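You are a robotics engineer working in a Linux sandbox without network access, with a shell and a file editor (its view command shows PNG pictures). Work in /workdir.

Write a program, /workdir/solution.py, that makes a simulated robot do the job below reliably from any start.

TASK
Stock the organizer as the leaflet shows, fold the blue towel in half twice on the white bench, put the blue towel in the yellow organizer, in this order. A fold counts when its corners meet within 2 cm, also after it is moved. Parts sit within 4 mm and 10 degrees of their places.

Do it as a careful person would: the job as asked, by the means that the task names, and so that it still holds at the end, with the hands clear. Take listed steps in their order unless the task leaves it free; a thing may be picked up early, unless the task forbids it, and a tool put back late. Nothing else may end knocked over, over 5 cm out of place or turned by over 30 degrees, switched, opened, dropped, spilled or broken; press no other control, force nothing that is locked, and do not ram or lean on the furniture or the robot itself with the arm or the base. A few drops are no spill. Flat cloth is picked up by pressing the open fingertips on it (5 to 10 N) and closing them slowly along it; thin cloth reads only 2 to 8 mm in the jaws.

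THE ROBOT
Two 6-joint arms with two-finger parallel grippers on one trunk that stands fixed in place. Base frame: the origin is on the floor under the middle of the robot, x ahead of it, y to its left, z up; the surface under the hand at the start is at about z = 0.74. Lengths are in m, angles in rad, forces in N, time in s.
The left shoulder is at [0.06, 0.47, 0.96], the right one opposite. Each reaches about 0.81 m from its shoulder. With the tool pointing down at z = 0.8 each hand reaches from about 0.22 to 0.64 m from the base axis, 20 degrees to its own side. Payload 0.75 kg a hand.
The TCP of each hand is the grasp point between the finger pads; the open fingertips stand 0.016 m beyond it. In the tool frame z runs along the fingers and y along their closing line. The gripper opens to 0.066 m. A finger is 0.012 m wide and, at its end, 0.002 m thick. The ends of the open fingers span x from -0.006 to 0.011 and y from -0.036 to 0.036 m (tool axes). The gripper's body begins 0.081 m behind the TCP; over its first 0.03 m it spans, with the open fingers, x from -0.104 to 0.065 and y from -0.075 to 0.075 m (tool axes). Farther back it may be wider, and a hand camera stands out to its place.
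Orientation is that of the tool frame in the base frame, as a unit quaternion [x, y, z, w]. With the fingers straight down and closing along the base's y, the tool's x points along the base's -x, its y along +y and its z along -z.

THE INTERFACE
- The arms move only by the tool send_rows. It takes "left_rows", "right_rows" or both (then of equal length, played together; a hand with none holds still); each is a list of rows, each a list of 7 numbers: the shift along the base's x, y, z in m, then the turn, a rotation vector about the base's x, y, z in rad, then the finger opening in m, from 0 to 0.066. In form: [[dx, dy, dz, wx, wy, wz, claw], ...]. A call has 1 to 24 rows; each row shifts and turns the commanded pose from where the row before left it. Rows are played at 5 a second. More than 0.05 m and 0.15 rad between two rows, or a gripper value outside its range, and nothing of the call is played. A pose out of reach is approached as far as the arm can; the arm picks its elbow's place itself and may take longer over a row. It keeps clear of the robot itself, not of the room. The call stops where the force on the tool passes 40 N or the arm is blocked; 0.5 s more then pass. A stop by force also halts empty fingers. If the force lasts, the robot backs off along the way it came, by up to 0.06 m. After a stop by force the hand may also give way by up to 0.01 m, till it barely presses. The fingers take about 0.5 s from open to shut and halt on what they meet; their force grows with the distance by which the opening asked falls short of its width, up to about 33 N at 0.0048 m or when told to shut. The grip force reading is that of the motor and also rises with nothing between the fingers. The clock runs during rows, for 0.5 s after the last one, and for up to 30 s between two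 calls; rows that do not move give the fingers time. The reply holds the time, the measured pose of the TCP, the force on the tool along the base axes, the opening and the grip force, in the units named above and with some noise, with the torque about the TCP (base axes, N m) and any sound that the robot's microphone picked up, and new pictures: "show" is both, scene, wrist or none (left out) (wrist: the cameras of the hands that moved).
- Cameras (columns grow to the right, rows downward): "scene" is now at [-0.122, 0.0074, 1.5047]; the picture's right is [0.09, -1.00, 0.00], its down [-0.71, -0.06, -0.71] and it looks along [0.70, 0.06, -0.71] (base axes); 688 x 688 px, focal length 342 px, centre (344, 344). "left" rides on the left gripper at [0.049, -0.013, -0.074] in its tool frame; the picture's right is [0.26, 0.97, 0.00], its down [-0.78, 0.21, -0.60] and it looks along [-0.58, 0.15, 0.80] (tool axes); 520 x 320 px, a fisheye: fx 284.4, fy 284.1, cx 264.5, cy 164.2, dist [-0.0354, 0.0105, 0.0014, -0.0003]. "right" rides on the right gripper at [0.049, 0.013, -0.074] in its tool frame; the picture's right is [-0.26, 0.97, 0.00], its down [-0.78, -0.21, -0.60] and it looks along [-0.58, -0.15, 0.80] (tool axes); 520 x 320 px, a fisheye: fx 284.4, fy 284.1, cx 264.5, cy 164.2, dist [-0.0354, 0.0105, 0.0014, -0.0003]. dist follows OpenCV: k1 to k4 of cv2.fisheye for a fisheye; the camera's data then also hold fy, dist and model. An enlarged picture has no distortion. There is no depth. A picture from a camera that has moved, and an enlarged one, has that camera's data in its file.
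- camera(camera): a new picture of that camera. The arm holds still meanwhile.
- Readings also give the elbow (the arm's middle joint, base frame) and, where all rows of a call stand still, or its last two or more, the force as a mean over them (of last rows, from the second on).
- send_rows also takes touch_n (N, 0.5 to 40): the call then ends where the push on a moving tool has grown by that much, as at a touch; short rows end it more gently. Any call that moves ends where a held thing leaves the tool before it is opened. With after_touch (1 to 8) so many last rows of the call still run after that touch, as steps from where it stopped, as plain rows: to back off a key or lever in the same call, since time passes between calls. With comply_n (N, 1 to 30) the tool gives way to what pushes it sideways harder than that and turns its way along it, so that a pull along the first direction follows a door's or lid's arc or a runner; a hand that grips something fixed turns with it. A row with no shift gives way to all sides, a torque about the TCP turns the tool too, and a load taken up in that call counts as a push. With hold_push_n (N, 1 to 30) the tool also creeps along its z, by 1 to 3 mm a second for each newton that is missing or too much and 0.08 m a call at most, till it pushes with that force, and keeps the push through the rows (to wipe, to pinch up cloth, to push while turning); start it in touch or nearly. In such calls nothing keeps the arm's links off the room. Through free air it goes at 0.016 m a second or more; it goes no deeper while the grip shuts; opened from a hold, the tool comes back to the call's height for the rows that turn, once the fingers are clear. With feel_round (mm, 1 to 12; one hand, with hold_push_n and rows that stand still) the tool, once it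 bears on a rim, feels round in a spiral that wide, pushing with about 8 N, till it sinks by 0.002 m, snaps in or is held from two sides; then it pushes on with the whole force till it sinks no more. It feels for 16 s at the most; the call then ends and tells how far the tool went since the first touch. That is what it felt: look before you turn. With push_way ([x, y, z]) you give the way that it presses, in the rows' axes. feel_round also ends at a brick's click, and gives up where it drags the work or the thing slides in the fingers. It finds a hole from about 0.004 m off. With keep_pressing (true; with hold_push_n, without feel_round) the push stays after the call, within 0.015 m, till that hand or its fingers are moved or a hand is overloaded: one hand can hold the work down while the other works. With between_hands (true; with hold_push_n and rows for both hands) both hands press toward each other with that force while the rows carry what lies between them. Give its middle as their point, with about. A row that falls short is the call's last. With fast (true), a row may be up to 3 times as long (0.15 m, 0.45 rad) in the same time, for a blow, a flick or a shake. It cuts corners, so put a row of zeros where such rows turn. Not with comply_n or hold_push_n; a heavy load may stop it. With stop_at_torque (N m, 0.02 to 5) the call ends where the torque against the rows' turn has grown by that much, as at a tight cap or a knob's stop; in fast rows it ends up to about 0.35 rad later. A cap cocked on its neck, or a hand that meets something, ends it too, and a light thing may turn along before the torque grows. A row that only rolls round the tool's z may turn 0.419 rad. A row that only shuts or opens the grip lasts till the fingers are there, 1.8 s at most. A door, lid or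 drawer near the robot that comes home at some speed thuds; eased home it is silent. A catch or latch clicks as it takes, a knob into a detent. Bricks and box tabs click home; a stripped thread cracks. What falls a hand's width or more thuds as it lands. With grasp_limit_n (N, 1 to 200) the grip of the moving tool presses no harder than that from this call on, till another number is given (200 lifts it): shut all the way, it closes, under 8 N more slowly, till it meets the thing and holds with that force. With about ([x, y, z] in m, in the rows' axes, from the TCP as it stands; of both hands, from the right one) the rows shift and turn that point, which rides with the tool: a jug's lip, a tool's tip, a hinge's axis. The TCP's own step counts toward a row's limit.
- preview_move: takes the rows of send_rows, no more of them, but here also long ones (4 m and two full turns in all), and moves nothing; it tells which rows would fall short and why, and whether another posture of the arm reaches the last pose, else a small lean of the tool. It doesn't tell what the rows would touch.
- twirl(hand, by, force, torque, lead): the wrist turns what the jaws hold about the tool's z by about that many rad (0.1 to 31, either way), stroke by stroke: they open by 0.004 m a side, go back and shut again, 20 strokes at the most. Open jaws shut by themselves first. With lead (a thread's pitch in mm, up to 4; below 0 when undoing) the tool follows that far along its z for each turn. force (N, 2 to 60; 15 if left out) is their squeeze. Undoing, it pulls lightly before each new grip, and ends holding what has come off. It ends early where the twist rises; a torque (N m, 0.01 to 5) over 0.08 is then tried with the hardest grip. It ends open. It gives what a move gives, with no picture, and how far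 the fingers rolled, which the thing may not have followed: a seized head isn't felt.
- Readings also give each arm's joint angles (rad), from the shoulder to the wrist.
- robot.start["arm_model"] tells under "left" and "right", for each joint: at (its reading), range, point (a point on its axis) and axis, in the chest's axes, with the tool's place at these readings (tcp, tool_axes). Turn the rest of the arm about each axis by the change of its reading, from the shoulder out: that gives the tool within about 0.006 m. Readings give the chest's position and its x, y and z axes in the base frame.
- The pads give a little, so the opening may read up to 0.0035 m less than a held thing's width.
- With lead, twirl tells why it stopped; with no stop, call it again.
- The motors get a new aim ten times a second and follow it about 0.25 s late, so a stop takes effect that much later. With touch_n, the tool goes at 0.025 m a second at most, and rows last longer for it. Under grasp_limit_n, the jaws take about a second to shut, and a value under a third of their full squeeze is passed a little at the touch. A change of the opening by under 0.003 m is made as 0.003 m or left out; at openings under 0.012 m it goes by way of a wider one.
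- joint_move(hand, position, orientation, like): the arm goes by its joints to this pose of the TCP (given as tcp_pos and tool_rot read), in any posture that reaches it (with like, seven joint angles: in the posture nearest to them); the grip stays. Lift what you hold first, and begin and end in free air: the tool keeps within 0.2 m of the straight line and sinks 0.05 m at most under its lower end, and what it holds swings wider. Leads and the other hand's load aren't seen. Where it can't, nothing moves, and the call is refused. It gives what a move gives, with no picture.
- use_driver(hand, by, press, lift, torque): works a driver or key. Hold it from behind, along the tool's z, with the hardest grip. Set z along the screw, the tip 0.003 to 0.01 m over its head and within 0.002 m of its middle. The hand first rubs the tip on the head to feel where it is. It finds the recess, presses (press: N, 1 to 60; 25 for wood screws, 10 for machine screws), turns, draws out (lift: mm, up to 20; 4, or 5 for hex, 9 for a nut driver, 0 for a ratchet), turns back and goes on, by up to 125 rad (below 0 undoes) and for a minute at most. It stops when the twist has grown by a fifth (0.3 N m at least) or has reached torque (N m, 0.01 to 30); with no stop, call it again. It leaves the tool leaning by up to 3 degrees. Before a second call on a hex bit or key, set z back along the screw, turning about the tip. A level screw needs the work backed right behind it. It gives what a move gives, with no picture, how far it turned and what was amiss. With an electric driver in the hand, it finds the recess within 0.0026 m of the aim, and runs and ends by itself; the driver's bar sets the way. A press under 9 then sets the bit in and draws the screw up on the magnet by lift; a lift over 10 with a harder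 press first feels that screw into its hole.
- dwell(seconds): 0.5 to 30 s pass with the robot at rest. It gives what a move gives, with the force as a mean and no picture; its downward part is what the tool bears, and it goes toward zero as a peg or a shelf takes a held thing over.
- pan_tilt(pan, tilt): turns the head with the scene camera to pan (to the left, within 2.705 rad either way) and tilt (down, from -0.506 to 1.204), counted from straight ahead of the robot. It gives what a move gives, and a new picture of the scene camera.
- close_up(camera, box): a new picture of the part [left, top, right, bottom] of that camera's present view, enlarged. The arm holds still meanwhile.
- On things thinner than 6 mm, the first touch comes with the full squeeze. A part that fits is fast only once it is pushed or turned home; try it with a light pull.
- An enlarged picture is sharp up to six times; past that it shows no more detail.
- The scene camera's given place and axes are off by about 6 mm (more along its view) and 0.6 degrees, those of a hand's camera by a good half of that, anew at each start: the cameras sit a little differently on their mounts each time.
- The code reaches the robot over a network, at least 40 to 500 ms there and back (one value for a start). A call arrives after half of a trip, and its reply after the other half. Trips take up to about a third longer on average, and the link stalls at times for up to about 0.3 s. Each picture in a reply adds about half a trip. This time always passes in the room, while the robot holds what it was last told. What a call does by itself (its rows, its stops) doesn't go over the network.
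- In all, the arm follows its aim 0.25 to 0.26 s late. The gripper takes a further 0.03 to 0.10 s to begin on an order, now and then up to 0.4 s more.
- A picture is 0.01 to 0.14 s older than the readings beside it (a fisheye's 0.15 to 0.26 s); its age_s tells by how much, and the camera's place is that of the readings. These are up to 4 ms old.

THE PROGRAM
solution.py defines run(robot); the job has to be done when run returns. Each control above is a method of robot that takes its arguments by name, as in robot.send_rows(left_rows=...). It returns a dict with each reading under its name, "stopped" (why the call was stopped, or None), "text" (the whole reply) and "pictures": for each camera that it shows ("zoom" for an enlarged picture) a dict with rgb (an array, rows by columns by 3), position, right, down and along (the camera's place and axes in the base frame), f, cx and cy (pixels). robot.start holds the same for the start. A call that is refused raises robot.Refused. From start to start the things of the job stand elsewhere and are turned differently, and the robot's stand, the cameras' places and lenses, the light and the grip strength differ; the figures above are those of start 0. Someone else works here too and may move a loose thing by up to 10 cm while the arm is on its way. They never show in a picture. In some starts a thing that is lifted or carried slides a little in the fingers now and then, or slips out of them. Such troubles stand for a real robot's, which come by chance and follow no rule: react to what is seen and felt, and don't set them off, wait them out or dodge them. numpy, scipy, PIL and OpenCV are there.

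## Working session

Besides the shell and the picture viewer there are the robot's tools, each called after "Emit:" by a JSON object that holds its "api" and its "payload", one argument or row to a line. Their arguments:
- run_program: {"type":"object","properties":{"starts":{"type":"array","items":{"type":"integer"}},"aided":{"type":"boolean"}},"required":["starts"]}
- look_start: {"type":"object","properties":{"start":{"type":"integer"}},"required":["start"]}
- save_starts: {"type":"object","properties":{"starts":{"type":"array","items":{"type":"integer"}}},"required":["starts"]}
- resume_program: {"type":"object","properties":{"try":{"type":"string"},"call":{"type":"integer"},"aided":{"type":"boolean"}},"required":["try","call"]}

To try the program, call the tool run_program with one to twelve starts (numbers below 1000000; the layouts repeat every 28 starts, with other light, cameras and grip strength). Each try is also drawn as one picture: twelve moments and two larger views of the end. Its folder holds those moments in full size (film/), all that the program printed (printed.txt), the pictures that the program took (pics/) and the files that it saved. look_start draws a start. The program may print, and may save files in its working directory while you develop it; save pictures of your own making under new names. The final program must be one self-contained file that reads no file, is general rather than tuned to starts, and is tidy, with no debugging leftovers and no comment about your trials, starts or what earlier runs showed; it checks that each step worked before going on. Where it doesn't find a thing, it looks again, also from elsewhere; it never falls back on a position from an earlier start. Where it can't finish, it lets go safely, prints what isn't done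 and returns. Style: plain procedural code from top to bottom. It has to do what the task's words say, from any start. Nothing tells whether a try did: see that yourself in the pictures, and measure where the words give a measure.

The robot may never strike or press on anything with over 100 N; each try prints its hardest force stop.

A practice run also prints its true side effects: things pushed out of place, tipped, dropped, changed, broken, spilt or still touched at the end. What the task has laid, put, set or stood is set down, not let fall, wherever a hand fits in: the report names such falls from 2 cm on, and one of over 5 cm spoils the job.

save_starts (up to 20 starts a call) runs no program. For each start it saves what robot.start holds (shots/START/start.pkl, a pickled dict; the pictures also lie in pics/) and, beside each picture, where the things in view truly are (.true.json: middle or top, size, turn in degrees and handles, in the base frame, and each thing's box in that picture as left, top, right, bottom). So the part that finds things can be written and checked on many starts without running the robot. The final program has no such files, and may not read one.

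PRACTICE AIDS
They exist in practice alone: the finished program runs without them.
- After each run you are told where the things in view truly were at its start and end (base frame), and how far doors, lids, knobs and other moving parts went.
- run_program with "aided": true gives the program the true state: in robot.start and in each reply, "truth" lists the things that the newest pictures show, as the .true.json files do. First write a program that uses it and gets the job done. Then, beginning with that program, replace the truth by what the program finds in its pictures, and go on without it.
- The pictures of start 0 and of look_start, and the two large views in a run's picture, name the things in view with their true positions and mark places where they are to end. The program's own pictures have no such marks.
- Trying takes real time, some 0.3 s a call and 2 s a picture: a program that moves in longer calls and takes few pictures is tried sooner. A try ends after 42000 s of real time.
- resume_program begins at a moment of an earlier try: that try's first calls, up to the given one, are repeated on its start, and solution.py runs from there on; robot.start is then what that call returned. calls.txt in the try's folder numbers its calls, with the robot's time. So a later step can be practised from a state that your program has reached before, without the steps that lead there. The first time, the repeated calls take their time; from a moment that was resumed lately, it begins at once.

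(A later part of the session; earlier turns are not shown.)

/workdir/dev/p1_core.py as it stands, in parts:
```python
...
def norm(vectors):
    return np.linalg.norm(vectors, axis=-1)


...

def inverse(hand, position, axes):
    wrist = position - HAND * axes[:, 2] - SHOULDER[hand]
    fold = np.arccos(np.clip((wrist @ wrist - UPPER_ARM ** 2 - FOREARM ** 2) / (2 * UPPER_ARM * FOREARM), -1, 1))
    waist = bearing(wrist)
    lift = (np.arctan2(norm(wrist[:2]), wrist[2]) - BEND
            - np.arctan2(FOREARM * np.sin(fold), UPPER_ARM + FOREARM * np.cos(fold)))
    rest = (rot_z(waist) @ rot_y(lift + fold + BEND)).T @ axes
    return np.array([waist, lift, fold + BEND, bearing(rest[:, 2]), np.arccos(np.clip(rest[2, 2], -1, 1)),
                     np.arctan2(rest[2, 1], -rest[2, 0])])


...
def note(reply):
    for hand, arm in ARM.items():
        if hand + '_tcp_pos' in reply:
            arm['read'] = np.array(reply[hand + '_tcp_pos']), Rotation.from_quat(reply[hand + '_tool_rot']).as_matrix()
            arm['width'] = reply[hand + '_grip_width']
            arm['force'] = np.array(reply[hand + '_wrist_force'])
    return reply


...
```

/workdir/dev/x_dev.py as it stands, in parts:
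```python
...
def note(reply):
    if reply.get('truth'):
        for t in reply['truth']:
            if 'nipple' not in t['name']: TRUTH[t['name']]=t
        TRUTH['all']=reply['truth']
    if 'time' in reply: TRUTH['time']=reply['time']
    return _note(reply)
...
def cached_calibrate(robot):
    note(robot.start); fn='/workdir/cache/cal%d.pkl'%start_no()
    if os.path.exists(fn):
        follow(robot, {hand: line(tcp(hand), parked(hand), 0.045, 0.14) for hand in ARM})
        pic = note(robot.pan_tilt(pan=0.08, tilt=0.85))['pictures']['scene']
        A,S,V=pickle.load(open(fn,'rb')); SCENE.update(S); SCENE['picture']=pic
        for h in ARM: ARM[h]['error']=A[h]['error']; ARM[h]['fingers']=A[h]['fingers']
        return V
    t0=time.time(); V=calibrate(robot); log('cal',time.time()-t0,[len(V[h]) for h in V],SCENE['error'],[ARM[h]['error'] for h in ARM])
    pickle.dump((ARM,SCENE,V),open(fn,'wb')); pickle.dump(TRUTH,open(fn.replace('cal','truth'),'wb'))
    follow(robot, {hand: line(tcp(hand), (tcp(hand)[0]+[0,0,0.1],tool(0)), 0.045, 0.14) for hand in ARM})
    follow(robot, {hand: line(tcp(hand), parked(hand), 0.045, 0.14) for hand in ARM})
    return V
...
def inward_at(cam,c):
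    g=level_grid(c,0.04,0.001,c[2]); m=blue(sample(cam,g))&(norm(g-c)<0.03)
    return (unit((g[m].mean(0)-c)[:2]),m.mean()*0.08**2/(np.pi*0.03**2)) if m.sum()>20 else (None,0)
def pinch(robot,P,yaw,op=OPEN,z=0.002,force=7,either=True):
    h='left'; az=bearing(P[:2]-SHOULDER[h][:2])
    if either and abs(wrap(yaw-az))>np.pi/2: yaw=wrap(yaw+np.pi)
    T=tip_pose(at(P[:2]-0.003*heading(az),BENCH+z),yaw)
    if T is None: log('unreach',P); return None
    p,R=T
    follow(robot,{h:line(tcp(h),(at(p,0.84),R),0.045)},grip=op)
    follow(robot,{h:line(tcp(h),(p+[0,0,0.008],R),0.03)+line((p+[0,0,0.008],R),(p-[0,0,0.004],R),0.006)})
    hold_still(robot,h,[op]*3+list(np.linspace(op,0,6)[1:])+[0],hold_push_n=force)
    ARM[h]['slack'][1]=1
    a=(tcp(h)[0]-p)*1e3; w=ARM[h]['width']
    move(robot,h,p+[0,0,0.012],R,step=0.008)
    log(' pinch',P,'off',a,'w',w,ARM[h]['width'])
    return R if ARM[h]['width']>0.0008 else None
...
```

Emit:
{"api": "run_program", "payload": {
  "starts": [0,1,2,3,4,7],
  "aided": true
}}

```text
start 0: the program crashed; ended at 6 s after 3 calls; force stops 0; side effects: none; picture: runs/011_start0/film.png
truly, at the start (base frame, m): yellow organizer middle [0.462, 0.026, 0.755], turned -81.0 degrees; brass pipe nipple middle [0.318, -0.196, 0.759], turned -177.0 degrees; brass pipe nipple middle [0.632, -0.241, 0.765], turned 127.0 degrees; brass pipe nipple middle [0.553, -0.187, 0.772], turned 106.0 degrees; brass pipe nipple middle [0.576, -0.286, 0.778], turned -31.0 degrees; brass pipe nipple middle [0.661, -0.173, 0.784], turned -54.0 degrees; brass pipe nipple middle [0.438, -0.279, 0.791], turned -87.0 degrees; black pipe nipple middle [0.552, -0.35, 0.759], turned -84.0 degrees; black pipe nipple middle [0.343, -0.355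, 0.765], turned -179.0 degrees; black pipe nipple middle [0.451, -0.177, 0.772], turned -65.0 degrees; black pipe nipple middle [0.296, -0.277, 0.778], turned 66.0 degrees; black pipe nipple middle [0.35, -0.257, 0.784], turned 119.0 degrees; black pipe nipple middle [0.504, -0.215, 0.791], turned 176.0 degrees; blue towel middle [0.475, 0.37, 0.755], its own corners [[0.439, 0.372, 0.741], [0.402, 0.289, 0.764], [0.508, 0.244, 0.741], [0.585, 0.468, 0.741]], 36% lying open; white bench top [0.595, 0.215, 0.74], turned -90.0 degrees; yellow organizer top [0.516, 0.034, 0.744], turned -81.0 degrees
truly, at the end (base frame, m): yellow organizer middle [0.462, 0.026, 0.755], turned -81.0 degrees; brass pipe nipple middle [0.318, -0.196, 0.759], turned -177.0 degrees; brass pipe nipple middle [0.632, -0.241, 0.765], turned 127.0 degrees; brass pipe nipple middle [0.553, -0.187, 0.772], turned 106.0 degrees; brass pipe nipple middle [0.576, -0.286, 0.778], turned -31.0 degrees; brass pipe nipple middle [0.661, -0.173, 0.784], turned -54.0 degrees; brass pipe nipple middle [0.438, -0.279, 0.791], turned -87.0 degrees; black pipe nipple middle [0.552, -0.35, 0.759], turned -84.0 degrees; black pipe nipple middle [0.343, -0.355, 0.765], turned -179.0 degrees; black pipe nipple middle [0.451, -0.177, 0.772], turned -65.0 degrees; black pipe nipple middle [0.296, -0.277, 0.778], turned 66.0 degrees; black pipe nipple middle [0.35, -0.257, 0.784], turned 119.0 degrees; black pipe nipple middle [0.504, -0.215, 0.791], turned 176.0 degrees; blue towel middle [0.475, 0.37, 0.755], its own corners [[0.439, 0.372, 0.741], [0.402, 0.289, 0.764], [0.508, 0.244, 0.741], [0.585, 0.468, 0.741]], 36% lying open; white bench top [0.595, 0.215, 0.74], turned -90.0 degrees; yellow organizer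 top [0.516, 0.034, 0.744], turned -81.0 degrees
Traceback (most recent call last):
  File "solution.py", line 529, in run
    X=TRUTH['blue towel']['centre'][0]; X=max(X-0.03,0.47); yl=TRUTH['yellow organizer']['centre'][1]+0.2; yr=yl+0.47
                                                               ~~~~~~~~~~~~~~~~~~~~~~~~~^^^^^^^^^^
KeyError: 'centre'

start 1: the program crashed; ended at 6 s after 3 calls; force stops 0; side effects: none; picture: runs/011_start1/film.png
truly, at the start (base frame, m): yellow organizer middle [0.446, -0.05, 0.755], turned -85.0 degrees; brass pipe nipple middle [0.336, -0.472, 0.759], turned 51.0 degrees; brass pipe nipple middle [0.516, -0.472, 0.765], turned -138.0 degrees; brass pipe nipple middle [0.331, -0.346, 0.772], turned -148.0 degrees; brass pipe nipple middle [0.554, -0.382, 0.778], turned -109.0 degrees; brass pipe nipple middle [0.467, -0.331, 0.784], turned -79.0 degrees; brass pipe nipple middle [0.523, -0.337, 0.791], turned -104.0 degrees; black pipe nipple middle [0.323, -0.417, 0.759], turned 140.0 degrees; black pipe nipple middle [0.461, -0.405, 0.765], turned -107.0 degrees; black pipe nipple middle [0.614, -0.409, 0.772], turned -130.0 degrees; black pipe nipple middle [0.602, -0.286, 0.778], turned -171.0 degrees; black pipe nipple middle [0.404, -0.255, 0.784], turned 164.0 degrees; black pipe nipple middle [0.399, -0.379, 0.791], turned -154.0 degrees; blue towel middle [0.504, 0.28, 0.757], its own corners [[0.467, 0.289, 0.741], [0.41, 0.219, 0.771], [0.48, 0.223, 0.769], [0.613, 0.371, 0.741]], 29% lying open; white bench top [0.595, 0.115, 0.74], turned -90.0 degrees; yellow organizer top [0.501, -0.045, 0.744], turned -85.0 degrees
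truly, at the end (base frame, m): yellow organizer middle [0.446, -0.05, 0.755], turned -85.0 degrees; brass pipe nipple middle [0.336, -0.472, 0.759], turned 51.0 degrees; brass pipe nipple middle [0.516, -0.472, 0.765], turned -138.0 degrees; brass pipe nipple middle [0.331, -0.346, 0.772], turned -148.0 degrees; brass pipe nipple middle [0.554, -0.382, 0.778], turned -109.0 degrees; brass pipe nipple middle [0.467, -0.331, 0.784], turned -79.0 degrees; brass pipe nipple middle [0.523, -0.337, 0.791], turned -104.0 degrees; black pipe nipple middle [0.323, -0.417, 0.759], turned 140.0 degrees; black pipe nipple middle [0.461, -0.405, 0.765], turned -107.0 degrees; black pipe nipple middle [0.614, -0.409, 0.772], turned -130.0 degrees; black pipe nipple middle [0.602, -0.286, 0.778], turned -171.0 degrees; black pipe nipple middle [0.404, -0.255, 0.784], turned 164.0 degrees; black pipe nipple middle [0.399, -0.379, 0.791], turned -154.0 degrees; blue towel middle [0.504, 0.28, 0.757], its own corners [[0.467, 0.289, 0.741], [0.41, 0.219, 0.771], [0.48, 0.223, 0.769], [0.613, 0.371, 0.741]], 29% lying open; white bench top [0.595, 0.115, 0.74], turned -90.0 degrees; yellow organizer top [0.501, -0.045, 0.744], turned -85.0 degrees
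Traceback (most recent call last):
  File "solution.py", line 529, in run
    X=TRUTH['blue towel']['centre'][0]; X=max(X-0.03,0.47); yl=TRUTH['yellow organizer']['centre'][1]+0.2; yr=yl+0.47
                                                               ~~~~~~~~~~~~~~~~~~~~~~~~~^^^^^^^^^^
KeyError: 'centre'

start 2: the program crashed; ended at 6 s after 3 calls; force stops 0; side effects: none; picture: runs/011_start2/film.png
truly, at the start (base frame, m): yellow organizer middle [0.496, -0.048, 0.755], turned -92.0 degrees; brass pipe nipple middle [0.428, -0.571, 0.759], turned -101.0 degrees; brass pipe nipple middle [0.574, -0.489, 0.765], turned -70.0 degrees; brass pipe nipple middle [0.501, -0.33, 0.772], turned 42.0 degrees; brass pipe nipple middle [0.412, -0.303, 0.778], turned -93.0 degrees; brass pipe nipple middle [0.498, -0.497, 0.784], turned -75.0 degrees; brass pipe nipple middle [0.469, -0.414, 0.791], turned -71.0 degrees; black pipe nipple middle [0.575, -0.31, 0.759], turned -9.0 degrees; black pipe nipple middle [0.295, -0.163, 0.765], turned -162.0 degrees; black pipe nipple middle [0.402, -0.382, 0.772], turned 151.0 degrees; black pipe nipple middle [0.494, -0.55, 0.778], turned 115.0 degrees; black pipe nipple middle [0.408, -0.444, 0.784], turned 148.0 degrees; black pipe nipple middle [0.682, -0.489, 0.791], turned -122.0 degrees; blue towel middle [0.528, 0.185, 0.757], its own corners [[0.49, 0.174, 0.741], [0.49, 0.097, 0.776], [0.531, 0.08, 0.779], [0.66, 0.287, 0.741]], 37% lying open; white bench top [0.595, 0.015, 0.74], turned -90.0 degrees; yellow organizer top [0.551, -0.05, 0.744], turned -92.0 degrees
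truly, at the end (base frame, m): yellow organizer middle [0.496, -0.048, 0.755], turned -92.0 degrees; brass pipe nipple middle [0.428, -0.571, 0.759], turned -101.0 degrees; brass pipe nipple middle [0.574, -0.489, 0.765], turned -70.0 degrees; brass pipe nipple middle [0.501, -0.33, 0.772], turned 42.0 degrees; brass pipe nipple middle [0.412, -0.303, 0.778], turned -93.0 degrees; brass pipe nipple middle [0.498, -0.497, 0.784], turned -75.0 degrees; brass pipe nipple middle [0.469, -0.414, 0.791], turned -71.0 degrees; black pipe nipple middle [0.575, -0.31, 0.759], turned -9.0 degrees; black pipe nipple middle [0.295, -0.163, 0.765], turned -162.0 degrees; black pipe nipple middle [0.402, -0.382, 0.772], turned 151.0 degrees; black pipe nipple middle [0.494, -0.55, 0.778], turned 115.0 degrees; black pipe nipple middle [0.408, -0.444, 0.784], turned 148.0 degrees; black pipe nipple middle [0.682, -0.489, 0.791], turned -122.0 degrees; blue towel middle [0.528, 0.185, 0.757], its own corners [[0.49, 0.174, 0.741], [0.49, 0.097, 0.776], [0.531, 0.08, 0.779], [0.66, 0.287, 0.741]], 37% lying open; white bench top [0.595, 0.015, 0.74], turned -90.0 degrees; yellow organizer top [0.551, -0.05, 0.744], turned -92.0 degrees
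Traceback (most recent call last):
  File "solution.py", line 529, in run
    X=TRUTH['blue towel']['centre'][0]; X=max(X-0.03,0.47); yl=TRUTH['yellow organizer']['centre'][1]+0.2; yr=yl+0.47
                                                               ~~~~~~~~~~~~~~~~~~~~~~~~~^^^^^^^^^^
KeyError: 'centre'

start 3: the program crashed; ended at 5 s after 3 calls; force stops 0; side effects: none; picture: runs/011_start3/film.png
truly, at the start (base frame, m): yellow organizer middle [0.454, 0.026, 0.755], turned -97.0 degrees; brass pipe nipple middle [0.612, -0.342, 0.759], turned -51.0 degrees; brass pipe nipple middle [0.526, -0.206, 0.765], turned -89.0 degrees; brass pipe nipple middle [0.437, -0.463, 0.772], turned 41.0 degrees; brass pipe nipple middle [0.469, -0.266, 0.778], turned -14.0 degrees; brass pipe nipple middle [0.562, -0.349, 0.784], turned -77.0 degrees; brass pipe nipple middle [0.322, -0.283, 0.791], turned -83.0 degrees; black pipe nipple middle [0.282, -0.424, 0.759], turned -104.0 degrees; black pipe nipple middle [0.622, -0.466, 0.765], turned -30.0 degrees; black pipe nipple middle [0.497, -0.489, 0.772], turned 43.0 degrees; black pipe nipple middle [0.578, -0.289, 0.778], turned 92.0 degrees; black pipe nipple middle [0.479, -0.374, 0.784], turned -3.0 degrees; black pipe nipple middle [0.708, -0.415, 0.791], turned 74.0 degrees; blue towel middle [0.442, 0.368, 0.759], its own corners [[0.412, 0.346, 0.741], [0.407, 0.279, 0.771], [0.415, 0.29, 0.766], [0.477, 0.482, 0.741]], 27% lying open; white bench top [0.595, 0.115, 0.74], turned -90.0 degrees; yellow organizer top [0.508, 0.019, 0.744], turned -97.0 degrees
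truly, at the end (base frame, m): yellow organizer middle [0.454, 0.026, 0.755], turned -97.0 degrees; brass pipe nipple middle [0.612, -0.342, 0.759], turned -51.0 degrees; brass pipe nipple middle [0.526, -0.206, 0.765], turned -89.0 degrees; brass pipe nipple middle [0.437, -0.463, 0.772], turned 41.0 degrees; brass pipe nipple middle [0.469, -0.266, 0.778], turned -14.0 degrees; brass pipe nipple middle [0.562, -0.349, 0.784], turned -77.0 degrees; brass pipe nipple middle [0.322, -0.283, 0.791], turned -83.0 degrees; black pipe nipple middle [0.282, -0.424, 0.759], turned -104.0 degrees; black pipe nipple middle [0.622, -0.466, 0.765], turned -30.0 degrees; black pipe nipple middle [0.497, -0.489, 0.772], turned 43.0 degrees; black pipe nipple middle [0.578, -0.289, 0.778], turned 92.0 degrees; black pipe nipple middle [0.479, -0.374, 0.784], turned -3.0 degrees; black pipe nipple middle [0.708, -0.415, 0.791], turned 74.0 degrees; blue towel middle [0.442, 0.368, 0.759], its own corners [[0.412, 0.346, 0.741], [0.407, 0.279, 0.771], [0.415, 0.29, 0.766], [0.477, 0.482, 0.741]], 27% lying open; white bench top [0.595, 0.115, 0.74], turned -90.0 degrees; yellow organizer top [0.508, 0.019, 0.744], turned -97.0 degrees
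Traceback (most recent call last):
  File "solution.py", line 529, in run
    X=TRUTH['blue towel']['centre'][0]; X=max(X-0.03,0.47); yl=TRUTH['yellow organizer']['centre'][1]+0.2; yr=yl+0.47
                                                               ~~~~~~~~~~~~~~~~~~~~~~~~~^^^^^^^^^^
KeyError: 'centre'

start 4: the program crashed; ended at 6 s after 3 calls; force stops 0; side effects: none; picture: runs/011_start4/film.png
truly, at the start (base frame, m): yellow organizer middle [0.461, -0.116, 0.755], turned -77.0 degrees; brass pipe nipple middle [0.355, -0.426, 0.759], turned -150.0 degrees; brass pipe nipple middle [0.473, -0.485, 0.765], turned -69.0 degrees; brass pipe nipple middle [0.483, -0.543, 0.772], turned 27.0 degrees; brass pipe nipple middle [0.467, -0.326, 0.778], turned -135.0 degrees; brass pipe nipple middle [0.417, -0.4, 0.784], turned -84.0 degrees; brass pipe nipple middle [0.46, -0.404, 0.791], turned -114.0 degrees; black pipe nipple middle [0.606, -0.369, 0.759], turned -52.0 degrees; black pipe nipple middle [0.307, -0.377, 0.765], turned 61.0 degrees; black pipe nipple middle [0.297, -0.431, 0.772], turned -125.0 degrees; black pipe nipple middle [0.533, -0.572, 0.778], turned -158.0 degrees; black pipe nipple middle [0.301, -0.547, 0.784], turned -127.0 degrees; black pipe nipple middle [0.285, -0.485, 0.791], turned -60.0 degrees; blue towel middle [0.546, 0.248, 0.757], its own corners [[0.511, 0.255, 0.741], [0.455, 0.204, 0.759], [0.48, 0.204, 0.758], [0.665, 0.303, 0.741]], 30% lying open; white bench top [0.595, 0.015, 0.74], turned -90.0 degrees; yellow organizer top [0.515, -0.103, 0.744], turned -77.0 degrees
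truly, at the end (base frame, m): yellow organizer middle [0.461, -0.116, 0.755], turned -77.0 degrees; brass pipe nipple middle [0.355, -0.426, 0.759], turned -150.0 degrees; brass pipe nipple middle [0.473, -0.485, 0.765], turned -69.0 degrees; brass pipe nipple middle [0.483, -0.543, 0.772], turned 27.0 degrees; brass pipe nipple middle [0.467, -0.326, 0.778], turned -135.0 degrees; brass pipe nipple middle [0.417, -0.4, 0.784], turned -84.0 degrees; brass pipe nipple middle [0.46, -0.404, 0.791], turned -114.0 degrees; black pipe nipple middle [0.606, -0.369, 0.759], turned -52.0 degrees; black pipe nipple middle [0.307, -0.377, 0.765], turned 61.0 degrees; black pipe nipple middle [0.297, -0.431, 0.772], turned -125.0 degrees; black pipe nipple middle [0.533, -0.572, 0.778], turned -158.0 degrees; black pipe nipple middle [0.301, -0.547, 0.784], turned -127.0 degrees; black pipe nipple middle [0.285, -0.485, 0.791], turned -60.0 degrees; blue towel middle [0.546, 0.248, 0.757], its own corners [[0.511, 0.255, 0.741], [0.455, 0.204, 0.759], [0.48, 0.204, 0.758], [0.665, 0.303, 0.741]], 30% lying open; white bench top [0.595, 0.015, 0.74], turned -90.0 degrees; yellow organizer top [0.515, -0.103, 0.744], turned -77.0 degrees
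Traceback (most recent call last):
  File "solution.py", line 529, in run
    X=TRUTH['blue towel']['centre'][0]; X=max(X-0.03,0.47); yl=TRUTH['yellow organizer']['centre'][1]+0.2; yr=yl+0.47
                                                               ~~~~~~~~~~~~~~~~~~~~~~~~~^^^^^^^^^^
KeyError: 'centre'

start 7: the program crashed; ended at 5 s after 3 calls; force stops 0; side effects: none; picture: runs/011_start7/film.png
truly, at the start (base frame, m): yellow organizer middle [0.514, 0.013, 0.755], turned -59.0 degrees; brass pipe nipple middle [0.39, -0.431, 0.759], turned -79.0 degrees; brass pipe nipple middle [0.627, -0.418, 0.765], turned -92.0 degrees; brass pipe nipple middle [0.658, -0.353, 0.772], turned 11.0 degrees; brass pipe nipple middle [0.317, -0.402, 0.778], turned -113.0 degrees; brass pipe nipple middle [0.546, -0.348, 0.784], turned -71.0 degrees; brass pipe nipple middle [0.603, -0.295, 0.791], turned -93.0 degrees; black pipe nipple middle [0.33, -0.281, 0.759], turned -46.0 degrees; black pipe nipple middle [0.455, -0.307, 0.765], turned 80.0 degrees; black pipe nipple middle [0.506, -0.253, 0.772], turned -53.0 degrees; black pipe nipple middle [0.413, -0.247, 0.778], turned 46.0 degrees; black pipe nipple middle [0.685, -0.255, 0.784], turned 71.0 degrees; black pipe nipple middle [0.376, -0.366, 0.791], turned -1.0 degrees; blue towel middle [0.542, 0.415, 0.759], its own corners [[0.508, 0.411, 0.741], [0.472, 0.345, 0.779], [0.486, 0.354, 0.769], [0.66, 0.499, 0.741]], 28% lying open; white bench top [0.645, 0.165, 0.74], turned -90.0 degrees; yellow organizer top [0.561, 0.041, 0.744], turned -59.0 degrees
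truly, at the end (base frame, m): yellow organizer middle [0.514, 0.013, 0.755], turned -59.0 degrees; brass pipe nipple middle [0.39, -0.431, 0.759], turned -79.0 degrees; brass pipe nipple middle [0.627, -0.418, 0.765], turned -92.0 degrees; brass pipe nipple middle [0.658, -0.353, 0.772], turned 11.0 degrees; brass pipe nipple middle [0.317, -0.402, 0.778], turned -113.0 degrees; brass pipe nipple middle [0.546, -0.348, 0.784], turned -71.0 degrees; brass pipe nipple middle [0.603, -0.295, 0.791], turned -93.0 degrees; black pipe nipple middle [0.33, -0.281, 0.759], turned -46.0 degrees; black pipe nipple middle [0.455, -0.307, 0.765], turned 80.0 degrees; black pipe nipple middle [0.506, -0.253, 0.772], turned -53.0 degrees; black pipe nipple middle [0.413, -0.247, 0.778], turned 46.0 degrees; black pipe nipple middle [0.685, -0.255, 0.784], turned 71.0 degrees; black pipe nipple middle [0.376, -0.366, 0.791], turned -1.0 degrees; blue towel middle [0.542, 0.415, 0.759], its own corners [[0.508, 0.411, 0.741], [0.472, 0.345, 0.779], [0.486, 0.354, 0.769], [0.66, 0.499, 0.741]], 28% lying open; white bench top [0.645, 0.165, 0.74], turned -90.0 degrees; yellow organizer top [0.561, 0.041, 0.744], turned -59.0 degrees
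Traceback (most recent call last):
  File "solution.py", line 529, in run
    X=TRUTH['blue towel']['centre'][0]; X=max(X-0.03,0.47); yl=TRUTH['yellow organizer']['centre'][1]+0.2; yr=yl+0.47
                                                               ~~~~~~~~~~~~~~~~~~~~~~~~~^^^^^^^^^^
KeyError: 'centre'
```

```bash
cd /workdir; cat > dev/tops.py <<'E'
import sys,glob,cv2,numpy as np
# tops.py run size [maxcols] [pattern]
run,size=sys.argv[1],int(sys.argv[2]); mc=int(sys.argv[3]) if len(sys.argv)>3 else 99; pat=sys.argv[4] if len(sys.argv)>4 else 'top*.png'
rows=[]
for d in sorted(glob.glob(f'runs/{run}*')):
    ims=[cv2.resize(cv2.imread(f),(size,size),interpolation=cv2.INTER_AREA) for f in sorted(glob.glob(d+'/'+pat))]
    rows+=[ims[i:i+mc] for i in range(0,len(ims),mc)]
n=max(map(len,rows))
cv2.imwrite('view/a.png',np.vstack([np.hstack(r+[r[0]*0]*(n-len(r))) for r in rows]))
E
python3 dev/tops.py 011 330; grep -h "pinch\|STOP\|unreach\|laid" runs/011*/log.txt | cut -c1-100
```

```text
(no output)
```

View /workdir/view/a.png

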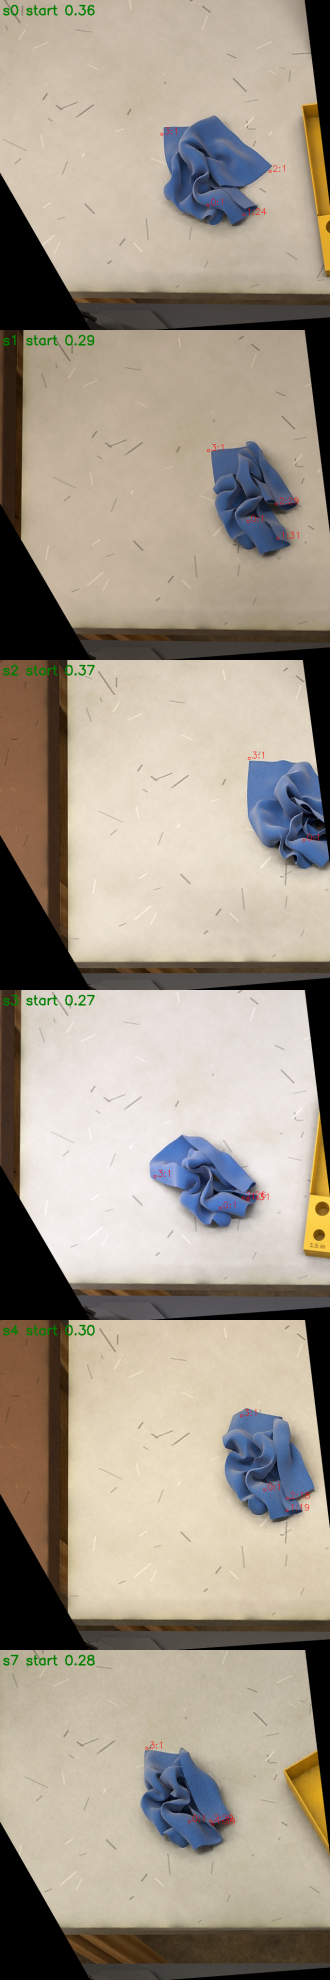

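```bash
cd /workdir; cat > dev/mock.py <<'E'
# mock.py start : dry-runs solution.py with a kinematic robot and stored pictures (catches python errors / row limits)
import sys,os,pickle,json,runpy,copy,glob,numpy as np,cv2
from scipy.spatial.transform import Rotation as Rot
s=int(sys.argv[1]); S=pickle.load(open(f'/workdir/shots/{s}/start.pkl','rb'))
S['truth']=json.load(open(f'/workdir/shots/{s}/pics/000_scene.true.json'))['things']+[{'name':'yellow organizer','top':[0.5,0,0.744],'yaw':-90}]
class Refused(Exception): pass
class Robot:
    Refused=Refused
    def __init__(s):
        s.start=S; s.t=0; s.n=0; s.pics=0
        s.P={h:[np.array(S[h+'_tcp_pos']),Rot.from_quat(S[h+'_tool_rot']),0.066] for h in('left','right')}
    def reply(s,show=()):
        s.n+=1
        if s.n>3000: raise SystemExit('too many calls')
        r={k:v for k,v in S.items() if k!='pictures'}; r.update(time=s.t,stopped=None,text='',pictures={})
        for h,(p,R,g) in s.P.items(): r.update({h+'_tcp_pos':list(p),h+'_tool_rot':list(R.as_quat()),h+'_grip_width':max(g,float(os.environ.get('W',0.002)))})
        for c in show:
            P=dict(S['pictures'][c]); s.pics+=1
            if c!='scene':
                M=s.P[c][1]*Rot.from_quat(S[c+'_tool_rot']).inv()
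                P['position']=s.P[c][0]+M.apply(np.array(P['position'])-S[c+'_tcp_pos'])
                for k in('right','down','along'): P[k]=M.apply(np.array(P[k]))
            r['pictures'][c]=P
        return r
    def send_rows(s,left_rows=None,right_rows=None,show=None,fast=False,**kw):
        bad=set(kw)-{'touch_n','hold_push_n','feel_round','grasp_limit_n','comply_n','push_way','after_touch','about','keep_pressing'}; assert not bad,bad
        json.dumps([left_rows,right_rows,kw]); hs=[]
        for h,rows in(('left',left_rows),('right',right_rows)):
            if rows is None: continue
            assert 1<=len(rows)<=24; hs.append(h); k=3 if fast else 1
            for r in rows:
                assert np.linalg.norm(r[:3])<=0.05*k and np.linalg.norm(r[3:6])<=0.15*k and 0<=r[6]<=0.066,r
                s.P[h]=[s.P[h][0]+r[:3],Rot.from_rotvec(r[3:6])*s.P[h][1],r[6]]
            n=len(rows)
        s.t+=0.2*n+0.8
        return s.reply({None:[],'none':[],'wrist':hs,'scene':['scene'],'both':hs+['scene']}[show])
    def pan_tilt(s,pan,tilt): return s.reply(['scene'])
    def camera(s,camera): return s.reply([camera])
    def dwell(s,seconds): s.t+=seconds; return s.reply()
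    def close_up(s,camera,box):
        P=s.reply([camera])['pictures'][camera]; l,t,r,b=box; assert r>l>=0 and b>t>=0,box
        N=688 if camera=='scene' else 520; k=N/max(r-l,b-t)
        P['rgb']=cv2.resize(P['rgb'][t:b,l:r],None,fx=k,fy=k,interpolation=cv2.INTER_CUBIC); P.update(f=P['f']*k,cx=(P['cx']-l)*k,cy=(P['cy']-t)*k); P.pop('dist',None); P.pop('fy',None)
        return {'pictures':{'zoom':P},'stopped':None,'text':'','truth':S['truth']}
d=f'/tmp/mock/999_start{s}'; os.system(f'rm -rf {d}; mkdir -p {d}'); os.chdir(d)
R=Robot(); runpy.run_path('/workdir/solution.py')['run'](R); print('mock ok: calls',R.n,'sim s',round(R.t),'pics',R.pics)
E
sed -i "s/if 'nipple' not in t\['name'\]: TRUTH/if 'nipple' not in t['name'] and 'centre' in t: TRUTH/" dev/x_dev.py
cat dev/p1_core.py dev/x_dev.py dev/e2.py > solution.py; for s in 0 2 7; do python3 dev/mock.py $s 2>&1 | tail -3; done
```

```text
mock ok: calls 39 sim s 78 pics 8
    R=pinch(robot,c[:2]+inw*(0.025+0.005*t),bearing(-inw))
                        ~~~^^~~~~~~~~~~~~~~
TypeError: unsupported operand type(s) for *: 'NoneType' and 'float'
mock ok: calls 45 sim s 78 pics 8
```

```bash
cd /workdir; sed -i "s/if m.sum()>20 else (None,0)/if m.sum()>20 else (unit(np.array(TRUTH['blue towel']['centre'])[:2]-c[:2]),0)/" dev/x_dev.py; cat dev/p1_core.py dev/x_dev.py dev/e2.py > solution.py; for s in 1 2 3; do python3 dev/mock.py $s 2>&1 | tail -3; done
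```

```text
mock ok: calls 39 sim s 78 pics 8
mock ok: calls 30 sim s 63 pics 5
mock ok: calls 30 sim s 64 pics 5
```

Emit:
{"api": "run_program", "payload": {
  "starts": [0,1,2,3,7],
  "aided": true
}}

```text
start 0: the program ran to its end; ended at 101 s after 39 calls; force stops 0; side effects: none; picture: runs/012_start0/film.png
truly, at the start (base frame, m): yellow organizer middle [0.462, 0.026, 0.755], turned -81.0 degrees; brass pipe nipple middle [0.318, -0.196, 0.759], turned -177.0 degrees; brass pipe nipple middle [0.632, -0.241, 0.765], turned 127.0 degrees; brass pipe nipple middle [0.553, -0.187, 0.772], turned 106.0 degrees; brass pipe nipple middle [0.576, -0.286, 0.778], turned -31.0 degrees; brass pipe nipple middle [0.661, -0.173, 0.784], turned -54.0 degrees; brass pipe nipple middle [0.438, -0.279, 0.791], turned -87.0 degrees; black pipe nipple middle [0.552, -0.35, 0.759], turned -84.0 degrees; black pipe nipple middle [0.343, -0.355, 0.765], turned -179.0 degrees; black pipe nipple middle [0.451, -0.177, 0.772], turned -65.0 degrees; black pipe nipple middle [0.296, -0.277, 0.778], turned 66.0 degrees; black pipe nipple middle [0.35, -0.257, 0.784], turned 119.0 degrees; black pipe nipple middle [0.504, -0.215, 0.791], turned 176.0 degrees; blue towel middle [0.475, 0.37, 0.755], its own corners [[0.439, 0.372, 0.741], [0.402, 0.289, 0.764], [0.508, 0.244, 0.741], [0.585, 0.468, 0.741]], 36% lying open; white bench top [0.595, 0.215, 0.74], turned -90.0 degrees; yellow organizer top [0.516, 0.034, 0.744], turned -81.0 degrees
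truly, at the end (base frame, m): yellow organizer middle [0.462, 0.026, 0.755], turned -81.0 degrees; brass pipe nipple middle [0.318, -0.196, 0.759], turned -177.0 degrees; brass pipe nipple middle [0.632, -0.241, 0.765], turned 127.0 degrees; brass pipe nipple middle [0.553, -0.187, 0.772], turned 106.0 degrees; brass pipe nipple middle [0.576, -0.286, 0.778], turned -31.0 degrees; brass pipe nipple middle [0.661, -0.173, 0.784], turned -54.0 degrees; brass pipe nipple middle [0.438, -0.279, 0.791], turned -87.0 degrees; black pipe nipple middle [0.552, -0.35, 0.759], turned -84.0 degrees; black pipe nipple middle [0.343, -0.355, 0.765], turned -179.0 degrees; black pipe nipple middle [0.451, -0.177, 0.772], turned -65.0 degrees; black pipe nipple middle [0.296, -0.277, 0.778], turned 66.0 degrees; black pipe nipple middle [0.35, -0.257, 0.784], turned 119.0 degrees; black pipe nipple middle [0.504, -0.215, 0.791], turned 176.0 degrees; blue towel middle [0.418, 0.569, 0.753], its own corners [[0.436, 0.584, 0.741], [0.356, 0.403, 0.741], [0.463, 0.532, 0.741], [0.441, 0.739, 0.754]], 38% lying open; white bench top [0.595, 0.215, 0.74], turned -90.0 degrees; yellow organizer top [0.516, 0.034, 0.744], turned -81.0 degrees

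start 1: the program ran to its end; ended at 97 s after 41 calls; force stops 0; side effects: none; picture: runs/012_start1/film.png
truly, at the start (base frame, m): yellow organizer middle [0.446, -0.05, 0.755], turned -85.0 degrees; brass pipe nipple middle [0.336, -0.472, 0.759], turned 51.0 degrees; brass pipe nipple middle [0.516, -0.472, 0.765], turned -138.0 degrees; brass pipe nipple middle [0.331, -0.346, 0.772], turned -148.0 degrees; brass pipe nipple middle [0.554, -0.382, 0.778], turned -109.0 degrees; brass pipe nipple middle [0.467, -0.331, 0.784], turned -79.0 degrees; brass pipe nipple middle [0.523, -0.337, 0.791], turned -104.0 degrees; black pipe nipple middle [0.323, -0.417, 0.759], turned 140.0 degrees; black pipe nipple middle [0.461, -0.405, 0.765], turned -107.0 degrees; black pipe nipple middle [0.614, -0.409, 0.772], turned -130.0 degrees; black pipe nipple middle [0.602, -0.286, 0.778], turned -171.0 degrees; black pipe nipple middle [0.404, -0.255, 0.784], turned 164.0 degrees; black pipe nipple middle [0.399, -0.379, 0.791], turned -154.0 degrees; blue towel middle [0.504, 0.28, 0.757], its own corners [[0.467, 0.289, 0.741], [0.41, 0.219, 0.771], [0.48, 0.223, 0.769], [0.613, 0.371, 0.741]], 29% lying open; white bench top [0.595, 0.115, 0.74], turned -90.0 degrees; yellow organizer top [0.501, -0.045, 0.744], turned -85.0 degrees
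truly, at the end (base frame, m): yellow organizer middle [0.446, -0.05, 0.755], turned -85.0 degrees; brass pipe nipple middle [0.336, -0.472, 0.759], turned 51.0 degrees; brass pipe nipple middle [0.516, -0.472, 0.765], turned -138.0 degrees; brass pipe nipple middle [0.331, -0.346, 0.772], turned -148.0 degrees; brass pipe nipple middle [0.554, -0.382, 0.778], turned -109.0 degrees; brass pipe nipple middle [0.467, -0.331, 0.784], turned -79.0 degrees; brass pipe nipple middle [0.523, -0.337, 0.791], turned -104.0 degrees; black pipe nipple middle [0.323, -0.417, 0.759], turned 140.0 degrees; black pipe nipple middle [0.461, -0.405, 0.765], turned -107.0 degrees; black pipe nipple middle [0.614, -0.409, 0.772], turned -130.0 degrees; black pipe nipple middle [0.602, -0.286, 0.778], turned -171.0 degrees; black pipe nipple middle [0.404, -0.255, 0.784], turned 164.0 degrees; black pipe nipple middle [0.399, -0.379, 0.791], turned -154.0 degrees; blue towel middle [0.437, 0.239, 0.758], its own corners [[0.393, 0.337, 0.742], [0.465, 0.151, 0.748], [0.468, 0.253, 0.765], [0.454, 0.267, 0.774]], 20% lying open; white bench top [0.595, 0.115, 0.74], turned -90.0 degrees; yellow organizer top [0.501, -0.045, 0.744], turned -85.0 degrees

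start 2: the program ran to its end; ended at 66 s after 30 calls; force stops 0; side effects: none; picture: runs/012_start2/film.png
truly, at the start (base frame, m): yellow organizer middle [0.496, -0.048, 0.755], turned -92.0 degrees; brass pipe nipple middle [0.428, -0.571, 0.759], turned -101.0 degrees; brass pipe nipple middle [0.574, -0.489, 0.765], turned -70.0 degrees; brass pipe nipple middle [0.501, -0.33, 0.772], turned 42.0 degrees; brass pipe nipple middle [0.412, -0.303, 0.778], turned -93.0 degrees; brass pipe nipple middle [0.498, -0.497, 0.784], turned -75.0 degrees; brass pipe nipple middle [0.469, -0.414, 0.791], turned -71.0 degrees; black pipe nipple middle [0.575, -0.31, 0.759], turned -9.0 degrees; black pipe nipple middle [0.295, -0.163, 0.765], turned -162.0 degrees; black pipe nipple middle [0.402, -0.382, 0.772], turned 151.0 degrees; black pipe nipple middle [0.494, -0.55, 0.778], turned 115.0 degrees; black pipe nipple middle [0.408, -0.444, 0.784], turned 148.0 degrees; black pipe nipple middle [0.682, -0.489, 0.791], turned -122.0 degrees; blue towel middle [0.528, 0.185, 0.757], its own corners [[0.49, 0.174, 0.741], [0.49, 0.097, 0.776], [0.531, 0.08, 0.779], [0.66, 0.287, 0.741]], 37% lying open; white bench top [0.595, 0.015, 0.74], turned -90.0 degrees; yellow organizer top [0.551, -0.05, 0.744], turned -92.0 degrees
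truly, at the end (base frame, m): yellow organizer middle [0.496, -0.048, 0.755], turned -92.0 degrees; brass pipe nipple middle [0.428, -0.571, 0.759], turned -101.0 degrees; brass pipe nipple middle [0.574, -0.489, 0.765], turned -70.0 degrees; brass pipe nipple middle [0.501, -0.33, 0.772], turned 42.0 degrees; brass pipe nipple middle [0.412, -0.303, 0.778], turned -93.0 degrees; brass pipe nipple middle [0.498, -0.497, 0.784], turned -75.0 degrees; brass pipe nipple middle [0.469, -0.414, 0.791], turned -71.0 degrees; black pipe nipple middle [0.575, -0.31, 0.759], turned -9.0 degrees; black pipe nipple middle [0.295, -0.163, 0.765], turned -162.0 degrees; black pipe nipple middle [0.402, -0.382, 0.772], turned 151.0 degrees; black pipe nipple middle [0.494, -0.55, 0.778], turned 115.0 degrees; black pipe nipple middle [0.408, -0.444, 0.784], turned 148.0 degrees; black pipe nipple middle [0.682, -0.489, 0.791], turned -122.0 degrees; blue towel middle [0.514, 0.421, 0.746], its own corners [[0.448, 0.34, 0.741], [0.504, 0.211, 0.741], [0.715, 0.469, 0.741], [0.479, 0.635, 0.741]], 74% lying open; white bench top [0.595, 0.015, 0.74], turned -90.0 degrees; yellow organizer top [0.551, -0.05, 0.744], turned -92.0 degrees

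start 3: the program ran to its end; ended at 73 s after 30 calls; force stops 0; side effects: none; picture: runs/012_start3/film.png
truly, at the start (base frame, m): yellow organizer middle [0.454, 0.026, 0.755], turned -97.0 degrees; brass pipe nipple middle [0.612, -0.342, 0.759], turned -51.0 degrees; brass pipe nipple middle [0.526, -0.206, 0.765], turned -89.0 degrees; brass pipe nipple middle [0.437, -0.463, 0.772], turned 41.0 degrees; brass pipe nipple middle [0.469, -0.266, 0.778], turned -14.0 degrees; brass pipe nipple middle [0.562, -0.349, 0.784], turned -77.0 degrees; brass pipe nipple middle [0.322, -0.283, 0.791], turned -83.0 degrees; black pipe nipple middle [0.282, -0.424, 0.759], turned -104.0 degrees; black pipe nipple middle [0.622, -0.466, 0.765], turned -30.0 degrees; black pipe nipple middle [0.497, -0.489, 0.772], turned 43.0 degrees; black pipe nipple middle [0.578, -0.289, 0.778], turned 92.0 degrees; black pipe nipple middle [0.479, -0.374, 0.784], turned -3.0 degrees; black pipe nipple middle [0.708, -0.415, 0.791], turned 74.0 degrees; blue towel middle [0.442, 0.368, 0.759], its own corners [[0.412, 0.346, 0.741], [0.407, 0.279, 0.771], [0.415, 0.29, 0.766], [0.477, 0.482, 0.741]], 27% lying open; white bench top [0.595, 0.115, 0.74], turned -90.0 degrees; yellow organizer top [0.508, 0.019, 0.744], turned -97.0 degrees
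truly, at the end (base frame, m): yellow organizer middle [0.454, 0.026, 0.755], turned -97.0 degrees; brass pipe nipple middle [0.612, -0.342, 0.759], turned -51.0 degrees; brass pipe nipple middle [0.526, -0.206, 0.765], turned -89.0 degrees; brass pipe nipple middle [0.437, -0.463, 0.772], turned 41.0 degrees; brass pipe nipple middle [0.469, -0.266, 0.778], turned -14.0 degrees; brass pipe nipple middle [0.562, -0.349, 0.784], turned -77.0 degrees; brass pipe nipple middle [0.322, -0.283, 0.791], turned -83.0 degrees; black pipe nipple middle [0.282, -0.424, 0.759], turned -104.0 degrees; black pipe nipple middle [0.622, -0.466, 0.765], turned -30.0 degrees; black pipe nipple middle [0.497, -0.489, 0.772], turned 43.0 degrees; black pipe nipple middle [0.578, -0.289, 0.778], turned 92.0 degrees; black pipe nipple middle [0.479, -0.374, 0.784], turned -3.0 degrees; black pipe nipple middle [0.708, -0.415, 0.791], turned 74.0 degrees; blue towel middle [0.445, 0.576, 0.75], its own corners [[0.388, 0.563, 0.741], [0.332, 0.417, 0.741], [0.558, 0.479, 0.742], [0.447, 0.716, 0.783]], 53% lying open; white bench top [0.595, 0.115, 0.74], turned -90.0 degrees; yellow organizer top [0.508, 0.019, 0.744], turned -97.0 degrees

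start 7: the program ran to its end; ended at 112 s after 53 calls; force stops 4, the hardest at 40 N; side effects: none; picture: runs/012_start7/film.png
truly, at the start (base frame, m): yellow organizer middle [0.514, 0.013, 0.755], turned -59.0 degrees; brass pipe nipple middle [0.39, -0.431, 0.759], turned -79.0 degrees; brass pipe nipple middle [0.627, -0.418, 0.765], turned -92.0 degrees; brass pipe nipple middle [0.658, -0.353, 0.772], turned 11.0 degrees; brass pipe nipple middle [0.317, -0.402, 0.778], turned -113.0 degrees; brass pipe nipple middle [0.546, -0.348, 0.784], turned -71.0 degrees; brass pipe nipple middle [0.603, -0.295, 0.791], turned -93.0 degrees; black pipe nipple middle [0.33, -0.281, 0.759], turned -46.0 degrees; black pipe nipple middle [0.455, -0.307, 0.765], turned 80.0 degrees; black pipe nipple middle [0.506, -0.253, 0.772], turned -53.0 degrees; black pipe nipple middle [0.413, -0.247, 0.778], turned 46.0 degrees; black pipe nipple middle [0.685, -0.255, 0.784], turned 71.0 degrees; black pipe nipple middle [0.376, -0.366, 0.791], turned -1.0 degrees; blue towel middle [0.542, 0.415, 0.759], its own corners [[0.508, 0.411, 0.741], [0.472, 0.345, 0.779], [0.486, 0.354, 0.769], [0.66, 0.499, 0.741]], 28% lying open; white bench top [0.645, 0.165, 0.74], turned -90.0 degrees; yellow organizer top [0.561, 0.041, 0.744], turned -59.0 degrees
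truly, at the end (base frame, m): yellow organizer middle [0.514, 0.013, 0.755], turned -59.0 degrees; brass pipe nipple middle [0.39, -0.431, 0.759], turned -79.0 degrees; brass pipe nipple middle [0.627, -0.418, 0.765], turned -92.0 degrees; brass pipe nipple middle [0.658, -0.353, 0.772], turned 11.0 degrees; brass pipe nipple middle [0.317, -0.402, 0.778], turned -113.0 degrees; brass pipe nipple middle [0.546, -0.348, 0.784], turned -71.0 degrees; brass pipe nipple middle [0.603, -0.295, 0.791], turned -93.0 degrees; black pipe nipple middle [0.33, -0.281, 0.759], turned -46.0 degrees; black pipe nipple middle [0.455, -0.307, 0.765], turned 80.0 degrees; black pipe nipple middle [0.506, -0.253, 0.772], turned -53.0 degrees; black pipe nipple middle [0.413, -0.247, 0.778], turned 46.0 degrees; black pipe nipple middle [0.685, -0.255, 0.784], turned 71.0 degrees; black pipe nipple middle [0.376, -0.366, 0.791], turned -1.0 degrees; blue towel middle [0.536, 0.596, 0.756], its own corners [[0.54, 0.525, 0.741], [0.468, 0.692, 0.748], [0.504, 0.535, 0.752], [0.553, 0.468, 0.747]], 25% lying open; white bench top [0.645, 0.165, 0.74], turned -90.0 degrees; yellow organizer top [0.561, 0.041, 0.744], turned -59.0 degrees
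```

```bash
cd /workdir; python3 dev/tops.py 012 380; grep -h "pinch\|STOP\|unreach\|laid" runs/012*/log.txt | cut -c1-100
```

```text
21  pinch [0.5781 0.444 ] off [5.3569 2.6534 0.7347] w 0.0037 0.0022
32  laid 0.0022
52  pinch [0.4379 0.6711] off [10.6249 -2.4513  1.5857] w 0.0075 0.0067
62  laid 0.007
80  pinch [0.464  0.2219] off [ 8.3359 -1.1277 -0.4915] w 0.0043 0.0035
90  laid 0.0035
17  pinch [0.5992 0.3501] off [ 6.7871 -1.2698 -1.2984] w 0.0019 0.0015
27  laid 0.0015
48  pinch [0.3653 0.333 ] off [-1.7472 -2.1995  0.2485] w 0.0049 0.0038
60  laid 0.0027
84  pinch [0.4139 0.3482] off [ 6.3011 -2.3841  0.3808] w 0.0046 0.0023
92  laid 0.0019
16  pinch [0.6394 0.2728] off [ 3.1288 -1.0214 -1.2156] w 0.0015 0.0015
20  laid 0.0015
36  pinch [0.5043 0.2361] off [ 8.5288 -2.0837 -0.1152] w 0.0021 0.0021
38  laid 0.0021
59  pinch [0.5074 0.529 ] off [5.6491 2.0949 0.6301] w 0.0038 0.002
61  laid 0.002
20  pinch [0.4927 0.4625] off [ 6.0684 -2.3359  0.3589] w 0.004 0.0021
23  laid 0.0021
44  pinch [0.381  0.4104] off [-0.9237 -2.0816 -1.3686] w 0.0017 0.0017
47  laid 0.0017
62  pinch [0.3896 0.5207] off [ 2.6258 -1.052   1.1803] w 0.0033 0.0033
65  laid 0.0032
20  pinch [0.6401 0.4839] off [-0.6204  0.4082 -2.2285] w 0.0035 0.002
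31  laid 0.002
46  pinch [0.4636 0.4046] off [-1.4159  0.9356 -0.1317] w 0.0024 0.0024
53   STOP stopped in row 7 (left hand): the force on the tool passed its limit at 40 N (the readings
58  laid 0.0024
75   STOP stopped in row 6 (left hand): the force on the tool passed its limit at 40 N (the readings
78  pinch [0.52   0.2032] off [ 4.584  -6.4716 11.9405] w 0.0 0.0
96  pinch [0.5131 0.2115] off [-0.1419 -0.6217  2.2282] w 0.0026 0.0026
107  laid 0.0026
```

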